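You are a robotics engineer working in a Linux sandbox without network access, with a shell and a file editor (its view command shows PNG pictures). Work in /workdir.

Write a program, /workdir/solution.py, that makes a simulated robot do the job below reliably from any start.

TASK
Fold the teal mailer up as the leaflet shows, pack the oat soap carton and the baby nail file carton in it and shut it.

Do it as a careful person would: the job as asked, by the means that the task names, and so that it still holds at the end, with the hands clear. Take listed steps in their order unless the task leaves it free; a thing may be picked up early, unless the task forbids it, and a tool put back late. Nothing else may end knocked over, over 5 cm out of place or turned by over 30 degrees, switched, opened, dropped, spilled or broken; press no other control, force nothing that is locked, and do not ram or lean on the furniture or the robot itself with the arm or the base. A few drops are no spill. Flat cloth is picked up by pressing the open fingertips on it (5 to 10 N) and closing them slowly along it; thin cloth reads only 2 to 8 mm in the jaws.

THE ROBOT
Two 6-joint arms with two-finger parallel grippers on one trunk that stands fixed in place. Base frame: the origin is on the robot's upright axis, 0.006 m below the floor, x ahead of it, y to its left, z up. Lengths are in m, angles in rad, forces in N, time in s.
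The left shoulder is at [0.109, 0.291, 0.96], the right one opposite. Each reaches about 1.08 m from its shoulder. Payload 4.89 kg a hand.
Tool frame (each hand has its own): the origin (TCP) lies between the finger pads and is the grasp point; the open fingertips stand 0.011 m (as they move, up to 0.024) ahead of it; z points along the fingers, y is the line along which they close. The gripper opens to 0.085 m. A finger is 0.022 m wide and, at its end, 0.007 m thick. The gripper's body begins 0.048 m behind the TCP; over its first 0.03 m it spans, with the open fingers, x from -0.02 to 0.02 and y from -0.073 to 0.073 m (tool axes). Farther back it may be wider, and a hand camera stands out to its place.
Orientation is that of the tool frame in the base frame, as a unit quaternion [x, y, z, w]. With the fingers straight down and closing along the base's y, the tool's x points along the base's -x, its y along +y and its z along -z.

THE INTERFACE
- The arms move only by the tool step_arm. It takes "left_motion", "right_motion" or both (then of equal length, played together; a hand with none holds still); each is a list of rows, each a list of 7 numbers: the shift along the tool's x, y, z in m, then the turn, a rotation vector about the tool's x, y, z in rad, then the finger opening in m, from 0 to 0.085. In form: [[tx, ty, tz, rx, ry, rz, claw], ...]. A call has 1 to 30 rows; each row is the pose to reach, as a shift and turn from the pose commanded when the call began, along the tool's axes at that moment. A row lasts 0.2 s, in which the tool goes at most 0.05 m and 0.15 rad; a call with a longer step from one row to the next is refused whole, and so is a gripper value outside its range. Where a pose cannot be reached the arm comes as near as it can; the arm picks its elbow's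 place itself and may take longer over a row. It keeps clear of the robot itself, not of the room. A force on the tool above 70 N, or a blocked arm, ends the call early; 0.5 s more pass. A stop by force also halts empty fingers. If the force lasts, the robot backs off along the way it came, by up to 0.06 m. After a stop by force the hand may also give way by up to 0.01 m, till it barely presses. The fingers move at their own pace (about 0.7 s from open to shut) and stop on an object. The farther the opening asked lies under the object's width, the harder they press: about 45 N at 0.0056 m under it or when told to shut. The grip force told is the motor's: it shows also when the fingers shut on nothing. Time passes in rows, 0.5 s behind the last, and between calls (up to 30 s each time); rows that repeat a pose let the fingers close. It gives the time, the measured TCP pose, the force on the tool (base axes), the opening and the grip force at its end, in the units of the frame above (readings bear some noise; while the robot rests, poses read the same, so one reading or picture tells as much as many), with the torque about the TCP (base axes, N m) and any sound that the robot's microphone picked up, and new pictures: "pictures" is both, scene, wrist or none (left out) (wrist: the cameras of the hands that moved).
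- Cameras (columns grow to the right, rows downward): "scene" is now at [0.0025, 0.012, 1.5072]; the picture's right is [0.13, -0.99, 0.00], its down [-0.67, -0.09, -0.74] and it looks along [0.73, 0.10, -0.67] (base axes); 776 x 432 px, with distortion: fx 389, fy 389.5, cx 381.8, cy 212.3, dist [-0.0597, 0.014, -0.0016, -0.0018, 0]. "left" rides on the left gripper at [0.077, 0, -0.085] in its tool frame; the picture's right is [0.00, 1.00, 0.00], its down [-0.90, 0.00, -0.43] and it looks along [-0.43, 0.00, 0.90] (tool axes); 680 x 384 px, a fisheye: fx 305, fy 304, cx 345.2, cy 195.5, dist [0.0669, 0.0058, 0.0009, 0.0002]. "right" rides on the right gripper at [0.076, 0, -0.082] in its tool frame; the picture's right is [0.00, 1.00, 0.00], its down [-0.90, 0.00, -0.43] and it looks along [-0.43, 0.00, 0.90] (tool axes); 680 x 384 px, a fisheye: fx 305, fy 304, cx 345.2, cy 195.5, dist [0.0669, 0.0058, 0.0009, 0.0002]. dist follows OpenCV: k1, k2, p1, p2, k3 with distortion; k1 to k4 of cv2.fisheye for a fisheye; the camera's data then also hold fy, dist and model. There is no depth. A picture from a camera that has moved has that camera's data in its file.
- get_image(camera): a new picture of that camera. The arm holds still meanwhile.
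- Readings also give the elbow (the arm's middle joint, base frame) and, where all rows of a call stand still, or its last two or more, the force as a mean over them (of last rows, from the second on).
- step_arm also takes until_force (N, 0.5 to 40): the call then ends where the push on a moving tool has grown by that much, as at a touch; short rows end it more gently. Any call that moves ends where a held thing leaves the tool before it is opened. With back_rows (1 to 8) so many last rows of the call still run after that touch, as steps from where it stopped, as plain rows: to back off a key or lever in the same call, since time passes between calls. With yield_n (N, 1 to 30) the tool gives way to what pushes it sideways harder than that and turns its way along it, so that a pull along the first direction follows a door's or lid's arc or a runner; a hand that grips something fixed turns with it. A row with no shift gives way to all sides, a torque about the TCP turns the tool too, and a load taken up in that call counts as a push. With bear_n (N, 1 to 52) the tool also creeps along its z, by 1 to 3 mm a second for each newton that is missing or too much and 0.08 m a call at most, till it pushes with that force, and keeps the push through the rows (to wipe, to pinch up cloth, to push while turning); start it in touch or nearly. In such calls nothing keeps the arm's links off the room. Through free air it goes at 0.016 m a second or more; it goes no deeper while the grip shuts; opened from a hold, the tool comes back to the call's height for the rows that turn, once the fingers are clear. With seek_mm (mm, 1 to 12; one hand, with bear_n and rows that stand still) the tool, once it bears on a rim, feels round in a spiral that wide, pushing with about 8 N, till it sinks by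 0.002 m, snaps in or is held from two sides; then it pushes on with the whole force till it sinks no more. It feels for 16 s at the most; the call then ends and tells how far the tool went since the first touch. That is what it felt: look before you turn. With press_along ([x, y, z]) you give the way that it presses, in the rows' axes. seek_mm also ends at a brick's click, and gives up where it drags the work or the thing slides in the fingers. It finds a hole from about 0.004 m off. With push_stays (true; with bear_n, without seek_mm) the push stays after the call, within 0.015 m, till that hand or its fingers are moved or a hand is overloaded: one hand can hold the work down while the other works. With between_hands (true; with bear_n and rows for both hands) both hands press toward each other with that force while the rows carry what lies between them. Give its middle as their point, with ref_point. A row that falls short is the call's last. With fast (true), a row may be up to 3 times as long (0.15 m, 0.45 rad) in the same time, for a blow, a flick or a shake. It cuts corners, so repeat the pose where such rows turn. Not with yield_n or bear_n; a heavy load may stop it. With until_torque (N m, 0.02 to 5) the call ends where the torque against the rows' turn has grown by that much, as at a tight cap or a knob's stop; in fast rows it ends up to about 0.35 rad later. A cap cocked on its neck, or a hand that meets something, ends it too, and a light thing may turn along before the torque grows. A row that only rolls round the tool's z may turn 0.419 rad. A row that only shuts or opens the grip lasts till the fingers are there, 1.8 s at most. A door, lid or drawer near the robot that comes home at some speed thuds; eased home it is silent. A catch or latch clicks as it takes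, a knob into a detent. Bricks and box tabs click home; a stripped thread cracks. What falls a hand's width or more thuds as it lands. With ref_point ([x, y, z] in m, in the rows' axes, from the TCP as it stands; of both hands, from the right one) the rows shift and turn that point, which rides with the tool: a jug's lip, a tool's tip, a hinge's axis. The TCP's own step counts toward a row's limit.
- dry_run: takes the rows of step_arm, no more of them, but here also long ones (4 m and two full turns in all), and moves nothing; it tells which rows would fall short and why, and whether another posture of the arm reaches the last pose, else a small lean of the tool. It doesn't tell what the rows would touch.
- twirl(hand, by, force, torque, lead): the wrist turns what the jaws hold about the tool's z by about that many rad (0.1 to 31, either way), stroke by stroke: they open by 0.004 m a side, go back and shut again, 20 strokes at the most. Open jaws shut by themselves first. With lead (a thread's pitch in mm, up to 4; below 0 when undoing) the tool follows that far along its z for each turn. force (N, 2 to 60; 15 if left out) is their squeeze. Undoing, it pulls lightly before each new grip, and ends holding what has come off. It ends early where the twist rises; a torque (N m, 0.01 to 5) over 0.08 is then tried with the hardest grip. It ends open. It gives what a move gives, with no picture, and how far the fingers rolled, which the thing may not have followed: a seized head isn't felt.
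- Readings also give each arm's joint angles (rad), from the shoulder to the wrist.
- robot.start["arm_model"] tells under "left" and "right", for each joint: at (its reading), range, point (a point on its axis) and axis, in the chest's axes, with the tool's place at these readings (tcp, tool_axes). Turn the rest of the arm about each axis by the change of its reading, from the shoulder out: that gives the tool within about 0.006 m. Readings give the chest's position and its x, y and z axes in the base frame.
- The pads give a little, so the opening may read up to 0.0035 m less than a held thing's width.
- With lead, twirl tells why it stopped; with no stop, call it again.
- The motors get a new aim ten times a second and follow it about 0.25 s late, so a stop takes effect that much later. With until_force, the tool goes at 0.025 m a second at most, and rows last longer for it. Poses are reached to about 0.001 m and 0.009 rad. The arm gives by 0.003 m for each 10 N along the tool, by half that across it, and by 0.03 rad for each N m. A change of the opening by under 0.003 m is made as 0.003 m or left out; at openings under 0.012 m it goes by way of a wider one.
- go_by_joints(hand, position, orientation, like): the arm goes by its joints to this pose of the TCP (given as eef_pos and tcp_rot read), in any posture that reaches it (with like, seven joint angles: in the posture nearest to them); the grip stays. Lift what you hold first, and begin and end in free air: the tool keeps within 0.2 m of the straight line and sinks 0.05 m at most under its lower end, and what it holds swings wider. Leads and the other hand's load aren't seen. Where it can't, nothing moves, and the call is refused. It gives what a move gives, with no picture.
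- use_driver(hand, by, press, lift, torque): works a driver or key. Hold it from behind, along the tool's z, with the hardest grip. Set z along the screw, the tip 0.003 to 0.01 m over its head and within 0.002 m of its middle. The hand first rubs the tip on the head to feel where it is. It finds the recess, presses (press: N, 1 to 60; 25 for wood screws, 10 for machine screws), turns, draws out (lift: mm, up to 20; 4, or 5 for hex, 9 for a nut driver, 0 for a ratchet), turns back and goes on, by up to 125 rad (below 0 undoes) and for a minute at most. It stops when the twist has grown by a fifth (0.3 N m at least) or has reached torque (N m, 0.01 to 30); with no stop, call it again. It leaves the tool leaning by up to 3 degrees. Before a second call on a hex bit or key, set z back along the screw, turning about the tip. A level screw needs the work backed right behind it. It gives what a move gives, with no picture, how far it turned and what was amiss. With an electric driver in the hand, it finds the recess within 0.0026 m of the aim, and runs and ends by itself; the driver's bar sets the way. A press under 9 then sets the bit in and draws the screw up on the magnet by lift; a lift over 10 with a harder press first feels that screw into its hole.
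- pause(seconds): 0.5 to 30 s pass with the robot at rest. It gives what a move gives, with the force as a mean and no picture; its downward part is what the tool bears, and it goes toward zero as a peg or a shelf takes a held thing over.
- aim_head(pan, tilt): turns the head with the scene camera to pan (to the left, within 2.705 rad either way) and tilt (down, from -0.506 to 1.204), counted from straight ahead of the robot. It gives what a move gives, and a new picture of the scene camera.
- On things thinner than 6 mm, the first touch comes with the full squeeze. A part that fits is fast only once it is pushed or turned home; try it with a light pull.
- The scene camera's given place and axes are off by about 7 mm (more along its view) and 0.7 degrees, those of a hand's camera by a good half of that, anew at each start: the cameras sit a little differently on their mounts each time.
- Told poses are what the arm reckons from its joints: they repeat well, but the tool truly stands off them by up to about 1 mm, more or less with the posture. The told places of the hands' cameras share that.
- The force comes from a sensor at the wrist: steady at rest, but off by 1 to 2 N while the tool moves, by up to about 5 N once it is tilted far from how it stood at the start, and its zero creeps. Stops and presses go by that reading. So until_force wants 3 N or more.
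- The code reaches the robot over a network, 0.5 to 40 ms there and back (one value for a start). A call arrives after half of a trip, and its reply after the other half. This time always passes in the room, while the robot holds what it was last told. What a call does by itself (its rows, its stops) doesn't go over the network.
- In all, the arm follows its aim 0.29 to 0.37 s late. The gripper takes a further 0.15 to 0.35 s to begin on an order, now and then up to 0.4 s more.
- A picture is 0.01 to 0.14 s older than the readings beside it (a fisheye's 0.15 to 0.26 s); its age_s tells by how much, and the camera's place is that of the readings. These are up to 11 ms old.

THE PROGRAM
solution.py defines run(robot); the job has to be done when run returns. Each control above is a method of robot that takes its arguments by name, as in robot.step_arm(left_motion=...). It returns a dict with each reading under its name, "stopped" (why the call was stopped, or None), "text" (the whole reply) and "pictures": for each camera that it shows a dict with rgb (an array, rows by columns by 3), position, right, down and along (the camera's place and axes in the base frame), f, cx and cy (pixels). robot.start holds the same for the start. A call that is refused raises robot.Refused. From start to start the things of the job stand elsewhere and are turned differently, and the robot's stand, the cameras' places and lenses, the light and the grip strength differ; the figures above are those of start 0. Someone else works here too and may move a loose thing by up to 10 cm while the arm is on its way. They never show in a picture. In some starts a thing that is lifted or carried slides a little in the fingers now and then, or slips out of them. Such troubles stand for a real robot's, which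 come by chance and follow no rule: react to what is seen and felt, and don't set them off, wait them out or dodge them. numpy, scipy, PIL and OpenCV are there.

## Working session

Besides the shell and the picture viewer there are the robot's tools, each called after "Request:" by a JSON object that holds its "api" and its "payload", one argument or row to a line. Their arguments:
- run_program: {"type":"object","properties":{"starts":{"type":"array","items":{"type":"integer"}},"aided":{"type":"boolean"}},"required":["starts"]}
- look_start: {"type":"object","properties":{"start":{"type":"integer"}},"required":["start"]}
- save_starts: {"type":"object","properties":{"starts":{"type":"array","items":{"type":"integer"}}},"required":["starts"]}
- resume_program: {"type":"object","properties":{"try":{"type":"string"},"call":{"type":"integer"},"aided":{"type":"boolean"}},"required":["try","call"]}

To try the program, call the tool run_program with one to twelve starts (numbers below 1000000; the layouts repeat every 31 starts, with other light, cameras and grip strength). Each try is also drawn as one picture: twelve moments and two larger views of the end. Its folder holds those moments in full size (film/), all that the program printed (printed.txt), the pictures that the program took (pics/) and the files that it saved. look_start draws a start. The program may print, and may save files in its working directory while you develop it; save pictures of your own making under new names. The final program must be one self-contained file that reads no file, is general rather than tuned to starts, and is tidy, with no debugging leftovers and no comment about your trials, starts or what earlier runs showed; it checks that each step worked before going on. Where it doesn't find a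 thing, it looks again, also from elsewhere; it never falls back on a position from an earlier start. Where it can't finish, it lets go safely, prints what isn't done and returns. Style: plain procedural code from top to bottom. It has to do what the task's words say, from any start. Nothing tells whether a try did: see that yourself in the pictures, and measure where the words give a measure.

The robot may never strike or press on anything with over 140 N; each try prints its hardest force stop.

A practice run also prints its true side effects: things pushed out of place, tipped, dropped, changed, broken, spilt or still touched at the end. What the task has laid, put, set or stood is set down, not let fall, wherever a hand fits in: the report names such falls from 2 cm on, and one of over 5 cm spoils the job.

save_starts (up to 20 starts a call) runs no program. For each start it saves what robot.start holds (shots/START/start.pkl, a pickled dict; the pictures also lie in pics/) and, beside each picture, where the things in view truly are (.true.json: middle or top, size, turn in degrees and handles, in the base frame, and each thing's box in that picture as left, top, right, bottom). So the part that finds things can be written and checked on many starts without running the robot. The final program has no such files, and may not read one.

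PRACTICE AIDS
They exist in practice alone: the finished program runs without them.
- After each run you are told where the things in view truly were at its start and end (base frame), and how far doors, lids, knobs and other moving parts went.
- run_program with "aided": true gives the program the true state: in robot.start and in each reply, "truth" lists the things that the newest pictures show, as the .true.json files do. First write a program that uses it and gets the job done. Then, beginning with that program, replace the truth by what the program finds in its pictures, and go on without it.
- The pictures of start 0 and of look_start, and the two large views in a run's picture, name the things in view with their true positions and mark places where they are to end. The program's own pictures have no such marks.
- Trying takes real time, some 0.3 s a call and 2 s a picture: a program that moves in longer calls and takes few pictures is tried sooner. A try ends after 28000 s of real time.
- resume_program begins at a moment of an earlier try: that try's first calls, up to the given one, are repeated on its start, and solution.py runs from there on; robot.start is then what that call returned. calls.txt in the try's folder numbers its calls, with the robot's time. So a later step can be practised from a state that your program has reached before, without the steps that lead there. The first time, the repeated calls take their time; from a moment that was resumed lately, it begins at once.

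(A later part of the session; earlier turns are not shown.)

Request:
{"api": "run_program", "payload": {
  "starts": [22,23,24,25,26,29]
}}

```text
start 22: the program ran to its end; ended at 661 s after 365 calls; force stops 0; side effects: none; picture: runs/062_start22/film.png
truly, at the start (base frame, m): teal mailer middle [0.77, 0.117, 0.737], turned -72.0 degrees; oat soap carton middle [0.724, -0.279, 0.75], turned -53.0 degrees; teal mailer inside top [0.773, 0.118, 0.739], turned -72.0 degrees; baby nail file carton middle [0.777, -0.35, 0.748], turned -53.0 degrees; teal mailer left wall top middle [0.721, 0.269, 0.737], turned to -0.0 degrees (shut 90.0, open 0.0); teal mailer left outer wall middle [0.732, 0.236, 0.737], turned to 0.0 degrees (shut 90.0, open 0.0); teal mailer left inner wall middle [0.71, 0.302, 0.737], turned to -0.0 degrees (shut 90.0, open 0.0); teal mailer left back ear middle [0.817, 0.253, 0.737], turned to 0.0 degrees (shut 90.0, open 0.0); teal mailer left front ear middle [0.652, 0.2, 0.737], turned to -0.0 degrees (shut 90.0, open 0.0); teal mailer back wall middle [0.854, 0.144, 0.737], turned to -0.0 degrees (shut 90.0, open 0.0); teal mailer front wall middle [0.686, 0.09, 0.737], turned to -0.0 degrees (shut 90.0, open 0.0); teal mailer left lid wing middle [0.904, 0.271, 0.737], turned to 0.0 degrees (shut 90.0, open 0.0); teal mailer lid middle [0.936, 0.17, 0.737], turned to -0.0 degrees (shut 90.0, open 0.0); gift tray middle [0.75, -0.315, 0.741], turned -53.0 degrees; teal mailer right outer wall middle [0.808, -0.002, 0.737], turned to 0.0 degrees (shut 90.0, open 0.0); teal mailer right back ear middle [0.887, 0.034, 0.737], turned to 0.0 degrees (shut 90.0, open 0.0)
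truly, at the end (base frame, m): teal mailer middle [0.78, 0.14, 0.737], turned -97.0 degrees; teal mailer left wall top middle [0.79, 0.229, 0.8], turned to 93.8 degrees (shut 90.0, open 0.0); teal mailer right wall top middle [0.769, 0.05, 0.801], turned to 79.5 degrees (shut 90.0, open 0.0); teal mailer left outer wall middle [0.791, 0.233, 0.769], turned to 89.6 degrees (shut 90.0, open 0.0); teal mailer right outer wall middle [0.769, 0.047, 0.769], turned to 89.6 degrees (shut 90.0, open 0.0); teal mailer right lid wing middle [0.771, 0.058, 0.775], turned to 89.0 degrees (shut 90.0, open 0.0); teal mailer right inner wall middle [0.769, 0.054, 0.77], turned to 99.7 degrees (shut 90.0, open 0.0); teal mailer left inner wall middle [0.79, 0.226, 0.769], turned to 85.6 degrees (shut 90.0, open 0.0); teal mailer lid middle [0.78, 0.14, 0.798], turned to 91.1 degrees (shut 90.0, open 0.0); teal mailer front wall middle [0.723, 0.147, 0.768], turned to 89.2 degrees (shut 90.0, open 0.0); gift tray middle [0.75, -0.315, 0.741], turned -53.0 degrees
truly, parts that move: teal mailer left wall top turns from 90 (shut) to 0 (open) degrees: -0 at the start, -0.4 to 95 on the way, 93.8 at the end; teal mailer left outer wall turns from 90 (shut) to 0 (open) degrees: 0 at the start, 0 to 90.4 on the way, 89.6 at the end; teal mailer left inner wall turns from 90 (shut) to 0 (open) degrees: -0 at the start, -0 to 140.1 on the way, 85.6 at the end; teal mailer left back ear turns from 90 (shut) to 0 (open) degrees: 0 at the start, 0 to 144.8 on the way, 89.5 at the end; teal mailer left front ear turns from 90 (shut) to 0 (open) degrees: -0 at the start, -0 to 144.6 on the way, 89.5 at the end; teal mailer back wall turns from 90 (shut) to 0 (open) degrees: -0 at the start,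 -0 to 132.1 on the way, 91.2 at the end; teal mailer front wall turns from 90 (shut) to 0 (open) degrees: -0 at the start, -0 to 127.6 on the way, 89.2 at the end; teal mailer left lid wing turns from 90 (shut) to 0 (open) degrees: 0 at the start, 0 to 95.6 on the way, 89 at the end
The mailer is folded, packed and shut.

start 23: the program ran to its end; ended at 744 s after 412 calls; force stops 0; side effects: none; picture: runs/062_start23/film.png
truly, at the start (base frame, m): teal mailer middle [0.719, 0.112, 0.741], turned -72.0 degrees; oat soap carton middle [0.893, -0.252, 0.754], turned -103.0 degrees; teal mailer inside top [0.723, 0.113, 0.742], turned -72.0 degrees; baby nail file carton middle [0.873, -0.342, 0.752], turned -103.0 degrees; teal mailer left front ear middle [0.602, 0.196, 0.741], turned to -0.0 degrees (shut 90.0, open 0.0); teal mailer left outer wall middle [0.682, 0.231, 0.741], turned to 0.0 degrees (shut 90.0, open 0.0); teal mailer left wall top middle [0.671, 0.265, 0.741], turned to -0.0 degrees (shut 90.0, open 0.0); teal mailer left inner wall middle [0.661, 0.297, 0.741], turned to -0.0 degrees (shut 90.0, open 0.0); teal mailer front wall middle [0.636, 0.086, 0.741], turned to -0.0 degrees (shut 90.0, open 0.0); teal mailer left back ear middle [0.767, 0.248, 0.741], turned to 0.0 degrees (shut 90.0, open 0.0); teal mailer back wall middle [0.803, 0.139, 0.741], turned to -0.0 degrees (shut 90.0, open 0.0); teal mailer right front ear middle [0.671, -0.024, 0.741], turned to -0.0 degrees (shut 90.0, open 0.0); teal mailer left lid wing middle [0.854, 0.265, 0.741], turned to 0.0 degrees (shut 90.0, open 0.0); teal mailer right outer wall middle [0.757, -0.007, 0.741], turned to 0.0 degrees (shut 90.0, open 0.0);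 teal mailer right inner wall middle [0.778, -0.073, 0.741], turned to -0.0 degrees (shut 90.0, open 0.0); teal mailer lid middle [0.886, 0.165, 0.741], turned to -0.0 degrees (shut 90.0, open 0.0)
truly, at the end (base frame, m): teal mailer middle [0.716, 0.18, 0.741], turned -92.0 degrees; oat soap carton middle [0.725, 0.148, 0.753], turned -92.0 degrees; teal mailer left wall top middle [0.718, 0.27, 0.803], turned to 93.9 degrees (shut 90.0, open 0.0); teal mailer right wall top middle [0.713, 0.09, 0.803], turned to 92.4 degrees (shut 90.0, open 0.0); teal mailer left lid wing middle [0.714, 0.263, 0.796], turned to 88.6 degrees (shut 90.0, open 0.0); teal mailer right lid wing middle [0.709, 0.098, 0.796], turned to 88.6 degrees (shut 90.0, open 0.0); teal mailer left outer wall middle [0.718, 0.273, 0.772], turned to 89.6 degrees (shut 90.0, open 0.0); teal mailer right outer wall middle [0.713, 0.086, 0.772], turned to 89.6 degrees (shut 90.0, open 0.0); teal mailer right inner wall middle [0.713, 0.094, 0.772], turned to 87.1 degrees (shut 90.0, open 0.0); teal mailer lid middle [0.718, 0.18, 0.818], turned to 74.0 degrees (shut 90.0, open 0.0); teal mailer tuck flap middle [0.664, 0.181, 0.804], turned to 101.5 degrees (shut 90.0, open 0.0); teal mailer front wall middle [0.659, 0.182, 0.772], turned to 89.4 degrees (shut 90.0, open 0.0); gift tray middle [0.883, -0.297, 0.744], turned -103.0 degrees
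truly, parts that move: teal mailer left front ear turns from 90 (shut) to 0 (open) degrees: -0 at the start, -0 to 144.5 on the way, 89.5 at the end; teal mailer left outer wall turns from 90 (shut) to 0 (open) degrees: 0 at the start, 0 to 90.4 on the way, 89.6 at the end; teal mailer left wall top turns from 90 (shut) to 0 (open) degrees: -0 at the start, -0.3 to 95 on the way, 93.9 at the end; teal mailer left inner wall turns from 90 (shut) to 0 (open) degrees: -0 at the start, -0 to 139.1 on the way, 85.5 at the end; teal mailer front wall turns from 90 (shut) to 0 (open) degrees: -0 at the start, -0 to 128.2 on the way, 89.4 at the end; teal mailer left back ear turns from 90 (shut) to 0 (open) degrees: 0 at the start, 0 to 143 on the way, 89.5 at the end; teal mailer back wall turns from 90 (shut) to 0 (open) degrees: -0 at the start, -0 to 127.4 on the way, 90.9 at the end; teal mailer right front ear turns from 90 (shut) to 0 (open) degrees: -0 at the start, -0 to 142.8 on the way, 89.5 at the end
Stopped: the lid is not shut with its flaps inside. Not done: shutting the lid.

start 24: the program ran to its end; ended at 637 s after 348 calls; force stops 0; side effects: none; picture: runs/062_start24/film.png
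truly, at the start (base frame, m): teal mailer middle [0.665, 0.049, 0.735], turned -56.0 degrees; oat soap carton middle [0.664, -0.276, 0.747], turned -36.0 degrees; teal mailer inside top [0.668, 0.051, 0.736], turned -56.0 degrees; baby nail file carton middle [0.74, -0.332, 0.746], turned -36.0 degrees; teal mailer left wall top middle [0.576, 0.182, 0.735], turned to -0.0 degrees (shut 90.0, open 0.0); teal mailer left inner wall middle [0.557, 0.21, 0.735], turned to -0.0 degrees (shut 90.0, open 0.0); teal mailer left outer wall middle [0.595, 0.153, 0.735], turned to -0.0 degrees (shut 90.0, open 0.0); teal mailer left front ear middle [0.529, 0.096, 0.735], turned to -0.0 degrees (shut 90.0, open 0.0); gift tray middle [0.702, -0.304, 0.738], turned -36.0 degrees; teal mailer left back ear middle [0.673, 0.193, 0.735], turned to 0.0 degrees (shut 90.0, open 0.0); teal mailer front wall middle [0.592, 0.0, 0.735], turned to -0.0 degrees (shut 90.0, open 0.0); teal mailer back wall middle [0.738, 0.098, 0.735], turned to -0.0 degrees (shut 90.0, open 0.0); teal mailer left lid wing middle [0.752, 0.234, 0.735], turned to 0.0 degrees (shut 90.0, open 0.0); teal mailer right front ear middle [0.657, -0.095, 0.735], turned to -0.0 degrees (shut 90.0, open 0.0); teal mailer right inner wall middle [0.773, -0.112, 0.735], turned to -0.0 degrees (shut 90.0, open 0.0); teal mailer lid middle [0.81, 0.146, 0.735], turned to -0.0 degrees (shut 90.0, open 0.0)
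truly, at the end (base frame, m): teal mailer middle [0.655, 0.075, 0.735], turned -103.0 degrees; teal mailer left wall top middle [0.676, 0.163, 0.798], turned to 87.3 degrees (shut 90.0, open 0.0); teal mailer right wall top middle [0.635, -0.013, 0.798], turned to 81.1 degrees (shut 90.0, open 0.0); teal mailer left outer wall middle [0.676, 0.166, 0.766], turned to 89.6 degrees (shut 90.0, open 0.0); teal mailer left inner wall middle [0.675, 0.159, 0.767], turned to 92.1 degrees (shut 90.0, open 0.0); teal mailer right outer wall middle [0.634, -0.016, 0.766], turned to 89.7 degrees (shut 90.0, open 0.0); teal mailer right lid wing middle [0.637, -0.006, 0.772], turned to 88.0 degrees (shut 90.0, open 0.0); teal mailer right inner wall middle [0.636, -0.01, 0.768], turned to 99.2 degrees (shut 90.0, open 0.0); teal mailer lid middle [0.656, 0.075, 0.795], turned to 91.2 degrees (shut 90.0, open 0.0); teal mailer front wall middle [0.6, 0.088, 0.766], turned to 89.2 degrees (shut 90.0, open 0.0); gift tray middle [0.702, -0.304, 0.738], turned -36.0 degrees
truly, parts that move: teal mailer left wall top turns from 90 (shut) to 0 (open) degrees: -0 at the start, -0.2 to 88.8 on the way, 87.3 at the end; teal mailer left inner wall turns from 90 (shut) to 0 (open) degrees: -0 at the start, -0 to 140.8 on the way, 92.1 at the end; teal mailer left outer wall turns from 90 (shut) to 0 (open) degrees: -0 at the start, -0 to 90.5 on the way, 89.6 at the end; teal mailer left front ear turns from 90 (shut) to 0 (open) degrees: -0 at the start, -0 to 143 on the way, 89.5 at the end; teal mailer left back ear turns from 90 (shut) to 0 (open) degrees: 0 at the start, 0 to 144.5 on the way, 89.5 at the end; teal mailer front wall turns from 90 (shut) to 0 (open) degrees: -0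 at the start, -0 to 129 on the way, 89.2 at the end; teal mailer back wall turns from 90 (shut) to 0 (open) degrees: -0 at the start, -0 to 128 on the way, 91.2 at the end; teal mailer left lid wing turns from 90 (shut) to 0 (open) degrees: 0 at the start, 0 to 94.2 on the way, 89 at the end
The mailer is folded, packed and shut.

start 25: the program ran to its end; ended at 626 s after 350 calls; force stops 0; side effects: none; picture: runs/062_start25/film.png
truly, at the start (base frame, m): teal mailer middle [0.625, 0.153, 0.734], turned -66.0 degrees; oat soap carton middle [0.821, -0.18, 0.748], turned -174.0 degrees; teal mailer inside top [0.628, 0.155, 0.736], turned -66.0 degrees; baby nail file carton middle [0.724, -0.19, 0.746], turned -174.0 degrees; teal mailer left wall top middle [0.559, 0.299, 0.734], turned to -0.0 degrees (shut 90.0, open 0.0); teal mailer left inner wall middle [0.545, 0.33, 0.734], turned to -0.0 degrees (shut 90.0, open 0.0); teal mailer left outer wall middle [0.573, 0.267, 0.734], turned to 0.0 degrees (shut 90.0, open 0.0); teal mailer left front ear middle [0.498, 0.223, 0.734], turned to -0.0 degrees (shut 90.0, open 0.0); teal mailer left back ear middle [0.656, 0.294, 0.734], turned to 0.0 degrees (shut 90.0, open 0.0); teal mailer front wall middle [0.545, 0.117, 0.734], turned to -0.0 degrees (shut 90.0, open 0.0); teal mailer right front ear middle [0.593, 0.013, 0.734], turned to -0.0 degrees (shut 90.0, open 0.0); teal mailer left lid wing middle [0.741, 0.321, 0.734], turned to 0.0 degrees (shut 90.0, open 0.0); teal mailer back wall middle [0.705, 0.189, 0.734], turned to -0.0 degrees (shut 90.0, open 0.0); teal mailer right inner wall middle [0.704, -0.024, 0.734], turned to -0.0 degrees (shut 90.0, open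 0.0); teal mailer right wall top middle [0.69, 0.007, 0.734], turned to -0.0 degrees (shut 90.0, open 0.0); gift tray middle [0.772, -0.185, 0.738], turned -174.0 degrees
truly, at the end (base frame, m): teal mailer middle [0.669, 0.176, 0.734], turned -86.0 degrees; teal mailer left wall top middle [0.664, 0.266, 0.798], turned to 79.9 degrees (shut 90.0, open 0.0); teal mailer right wall top middle [0.675, 0.086, 0.797], turned to 91.4 degrees (shut 90.0, open 0.0); teal mailer left outer wall middle [0.664, 0.269, 0.766], turned to 89.6 degrees (shut 90.0, open 0.0); teal mailer left inner wall middle [0.664, 0.262, 0.768], turned to 99.3 degrees (shut 90.0, open 0.0); teal mailer right outer wall middle [0.675, 0.082, 0.766], turned to 89.6 degrees (shut 90.0, open 0.0); teal mailer right lid wing middle [0.675, 0.094, 0.772], turned to 89.0 degrees (shut 90.0, open 0.0); teal mailer right inner wall middle [0.675, 0.09, 0.766], turned to 88.0 degrees (shut 90.0, open 0.0); teal mailer lid middle [0.67, 0.176, 0.795], turned to 91.2 degrees (shut 90.0, open 0.0); teal mailer front wall middle [0.612, 0.172, 0.766], turned to 89.2 degrees (shut 90.0, open 0.0); gift tray middle [0.773, -0.185, 0.738], turned -174.0 degrees
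truly, parts that move: teal mailer left wall top turns from 90 (shut) to 0 (open) degrees: -0 at the start, -0.4 to 81.2 on the way, 79.9 at the end; teal mailer left inner wall turns from 90 (shut) to 0 (open) degrees: -0 at the start, -0 to 139.2 on the way, 99.3 at the end; teal mailer left outer wall turns from 90 (shut) to 0 (open) degrees: 0 at the start, 0 to 90.4 on the way, 89.6 at the end; teal mailer left front ear turns from 90 (shut) to 0 (open) degrees: -0 at the start, -0 to 143.7 on the way, 89.5 at the end; teal mailer left back ear turns from 90 (shut) to 0 (open) degrees: 0 at the start, 0 to 142.9 on the way, 89.5 at the end; teal mailer front wall turns from 90 (shut) to 0 (open) degrees: -0 at the start, -0 to 127.6 on the way, 89.2 at the end; teal mailer right front ear turns from 90 (shut) to 0 (open) degrees: -0 at the start, -0 to 140.9 on the way, 89.5 at the end; teal mailer left lid wing turns from 90 (shut) to 0 (open) degrees: 0 at the start, 0 to 94.1 on the way, 89 at the end
The mailer is folded, packed and shut.

start 26: the program ran to its end; ended at 673 s after 360 calls; force stops 1, the hardest at 84 N; side effects: none; picture: runs/062_start26/film.png
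truly, at the start (base frame, m): teal mailer middle [0.789, 0.115, 0.733], turned -43.0 degrees; oat soap carton middle [0.848, -0.158, 0.746], turned -69.0 degrees; teal mailer inside top [0.792, 0.118, 0.734], turned -43.0 degrees; baby nail file carton middle [0.885, -0.253, 0.744], turned -69.0 degrees; gift tray middle [0.866, -0.206, 0.736], turned -69.0 degrees; teal mailer left inner wall middle [0.647, 0.247, 0.733], turned to -0.0 degrees (shut 90.0, open 0.0); teal mailer left front ear middle [0.646, 0.129, 0.733], turned to -0.0 degrees (shut 90.0, open 0.0); teal mailer left wall top middle [0.672, 0.223, 0.733], turned to -0.0 degrees (shut 90.0, open 0.0); teal mailer right front ear middle [0.815, -0.027, 0.733], turned to -0.0 degrees (shut 90.0, open 0.0); teal mailer left outer wall middle [0.698, 0.2, 0.733], turned to 0.0 degrees (shut 90.0, open 0.0); teal mailer front wall middle [0.73, 0.05, 0.733], turned to -0.0 degrees (shut 90.0, open 0.0); teal mailer left back ear middle [0.764, 0.256, 0.733], turned to 0.0 degrees (shut 90.0, open 0.0); teal mailer right wall top middle [0.907, 0.006, 0.733], turned to -0.0 degrees (shut 90.0, open 0.0); teal mailer right inner wall middle [0.932, -0.017, 0.733], turned to -0.0 degrees (shut 90.0, open 0.0); teal mailer right outer wall middle [0.881, 0.03, 0.733], turned to 0.0 degrees (shut 90.0, open 0.0)
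truly, at the end (base frame, m): teal mailer middle [0.774, 0.152, 0.733], turned -87.0 degrees; teal mailer right wall top middle [0.778, 0.062, 0.796], turned to 78.9 degrees (shut 90.0, open 0.0); teal mailer left wall top middle [0.77, 0.242, 0.796], turned to 90.9 degrees (shut 90.0, open 0.0); teal mailer right outer wall middle [0.778, 0.059, 0.764], turned to 89.7 degrees (shut 90.0, open 0.0); teal mailer left outer wall middle [0.77, 0.246, 0.764], turned to 89.6 degrees (shut 90.0, open 0.0); teal mailer right inner wall middle [0.778, 0.066, 0.766], turned to 100.3 degrees (shut 90.0, open 0.0); teal mailer left inner wall middle [0.771, 0.239, 0.765], turned to 88.5 degrees (shut 90.0, open 0.0); teal mailer lid middle [0.775, 0.152, 0.793], turned to 91.2 degrees (shut 90.0, open 0.0); teal mailer front wall middle [0.717, 0.15, 0.764], turned to 89.2 degrees (shut 90.0, open 0.0); gift tray middle [0.866, -0.195, 0.736], turned -70.0 degrees
truly, parts that move: teal mailer left inner wall turns from 90 (shut) to 0 (open) degrees: -0 at the start, -0 to 140.7 on the way, 88.5 at the end; teal mailer left front ear turns from 90 (shut) to 0 (open) degrees: -0 at the start, -0 to 145.5 on the way, 89.5 at the end; teal mailer left wall top turns from 90 (shut) to 0 (open) degrees: -0 at the start, -0.3 to 92.2 on the way, 90.9 at the end; teal mailer right front ear turns from 90 (shut) to 0 (open) degrees: -0 at the start, -0 to 142.7 on the way, 89.5 at the end; teal mailer left outer wall turns from 90 (shut) to 0 (open) degrees: 0 at the start, 0 to 90.5 on the way, 89.6 at the end; teal mailer front wall turns from 90 (shut) to 0 (open) degrees: -0 at the start, -0 to 128.3 on the way, 89.2 at the end; teal mailer left back ear turns from 90 (shut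) to 0 (open) degrees: 0 at the start, -1 to 147.3 on the way, 89.5 at the end; teal mailer right wall top turns from 90 (shut) to 0 (open) degrees: -0 at the start, -0 to 80.2 on the way, 78.9 at the end
The mailer is folded, packed and shut.

start 29: the program ran to its end; ended at 636 s after 353 calls; force stops 1, the hardest at 81 N; side effects: none; picture: runs/062_start29/film.png
truly, at the start (base frame, m): teal mailer middle [0.656, 0.2, 0.746], turned -66.0 degrees; oat soap carton middle [0.791, -0.163, 0.759], turned -43.0 degrees; teal mailer inside top [0.659, 0.201, 0.748], turned -66.0 degrees; baby nail file carton middle [0.857, -0.225, 0.758], turned -43.0 degrees; teal mailer left back ear middle [0.688, 0.34, 0.746], turned to 0.0 degrees (shut 90.0, open 0.0); teal mailer back wall middle [0.736, 0.236, 0.746], turned to -0.0 degrees (shut 90.0, open 0.0); teal mailer left outer wall middle [0.604, 0.314, 0.746], turned to 0.0 degrees (shut 90.0, open 0.0); teal mailer left wall top middle [0.59, 0.346, 0.746], turned to -0.0 degrees (shut 90.0, open 0.0); teal mailer left lid wing middle [0.772, 0.367, 0.746], turned to 0.0 degrees (shut 90.0, open 0.0); teal mailer lid middle [0.815, 0.271, 0.746], turned to -0.0 degrees (shut 90.0, open 0.0); teal mailer left inner wall middle [0.576, 0.377, 0.746], turned to -0.0 degrees (shut 90.0, open 0.0); teal mailer left front ear middle [0.53, 0.269, 0.746], turned to -0.0 degrees (shut 90.0, open 0.0); teal mailer front wall middle [0.576, 0.164, 0.746], turned to -0.0 degrees (shut 90.0, open 0.0); teal mailer right back ear middle [0.782, 0.13, 0.746], turned to 0.0 degrees (shut 90.0, open 0.0); teal mailer tuck flap middle [0.89, 0.305, 0.746], turned to -0.0 degrees (shut 90.0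, open 0.0); teal mailer right lid wing middle [0.858, 0.175, 0.746], turned to 0.0 degrees (shut 90.0, open 0.0)
truly, at the end (base frame, m): teal mailer middle [0.679, 0.213, 0.746], turned -94.0 degrees; teal mailer right wall top middle [0.672, 0.123, 0.81], turned to 79.7 degrees (shut 90.0, open 0.0); teal mailer left wall top middle [0.685, 0.303, 0.809], turned to 92.6 degrees (shut 90.0, open 0.0); teal mailer right outer wall middle [0.672, 0.12, 0.778], turned to 89.7 degrees (shut 90.0, open 0.0); teal mailer left outer wall middle [0.685, 0.306, 0.778], turned to 89.6 degrees (shut 90.0, open 0.0); teal mailer right lid wing middle [0.674, 0.131, 0.784], turned to 88.8 degrees (shut 90.0, open 0.0); teal mailer right inner wall middle [0.672, 0.127, 0.78], turned to 99.8 degrees (shut 90.0, open 0.0); teal mailer left inner wall middle [0.685, 0.299, 0.778], turned to 86.8 degrees (shut 90.0, open 0.0); teal mailer lid middle [0.679, 0.213, 0.807], turned to 91.2 degrees (shut 90.0, open 0.0); teal mailer front wall middle [0.622, 0.217, 0.778], turned to 89.2 degrees (shut 90.0, open 0.0); gift tray middle [0.824, -0.194, 0.75], turned -43.0 degrees
truly, parts that move: teal mailer left back ear turns from 90 (shut) to 0 (open) degrees: 0 at the start, 0 to 144.4 on the way, 89.5 at the end; teal mailer back wall turns from 90 (shut) to 0 (open) degrees: -0 at the start, -0 to 133.3 on the way, 91.2 at the end; teal mailer left outer wall turns from 90 (shut) to 0 (open) degrees: 0 at the start, 0 to 90.5 on the way, 89.6 at the end; teal mailer left wall top turns from 90 (shut) to 0 (open) degrees: -0 at the start, -0.2 to 94.7 on the way, 92.6 at the end; teal mailer left lid wing turns from 90 (shut) to 0 (open) degrees: 0 at the start, 0 to 94.2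 on the way, 88.9 at the end; teal mailer lid turns from 90 (shut) to 0 (open) degrees: -0 at the start, -68.8 to 91.2 on the way, 91.2 at the end; teal mailer left inner wall turns from 90 (shut) to 0 (open) degrees: -0 at the start, -0 to 140.6 on the way, 86.8 at the end; teal mailer left front ear turns from 90 (shut) to 0 (open) degrees: -0 at the start, -0 to 143.5 on the way, 89.5 at the end
The mailer is folded, packed and shut.
```

```bash
cd /workdir && ls && wc -l src/*.py && ls -d runs/* 2>/dev/null | tail -20
```

```text
a.png
build.sh
dev
full.py
geo.py
last.sh
lay.py
lg.py
m0.png
m1.png
mont.py
pics
res.sh
runs
shots
solution.py
src
start0
sub.py
t1.py
t2.py
t3.py
t4.py
t5.py
t6.py
t7.py
t8.py
tab.py
top.py
top2.py
vw.py
  127 src/10_model.py
   90 src/20_camera.py
  181 src/30_fit.py
   70 src/35_cartons.py
  194 src/40_motion.py
  148 src/50_place.py
  253 src/60_fold.py
  226 src/70_pack.py
  147 src/80_lid.py
   29 src/90_run.py
 1465 total
runs/057_start11
runs/058_start15
runs/058_start17
runs/058_start19
runs/058_start2
runs/058_start20
runs/058_start21
runs/058_start3
runs/058_start31
runs/058_start4
runs/058_start9
runs/059_start17
runs/060_start17
runs/061_start17
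runs/062_start22
runs/062_start23
runs/062_start24
runs/062_start25
runs/062_start26
runs/062_start29
```

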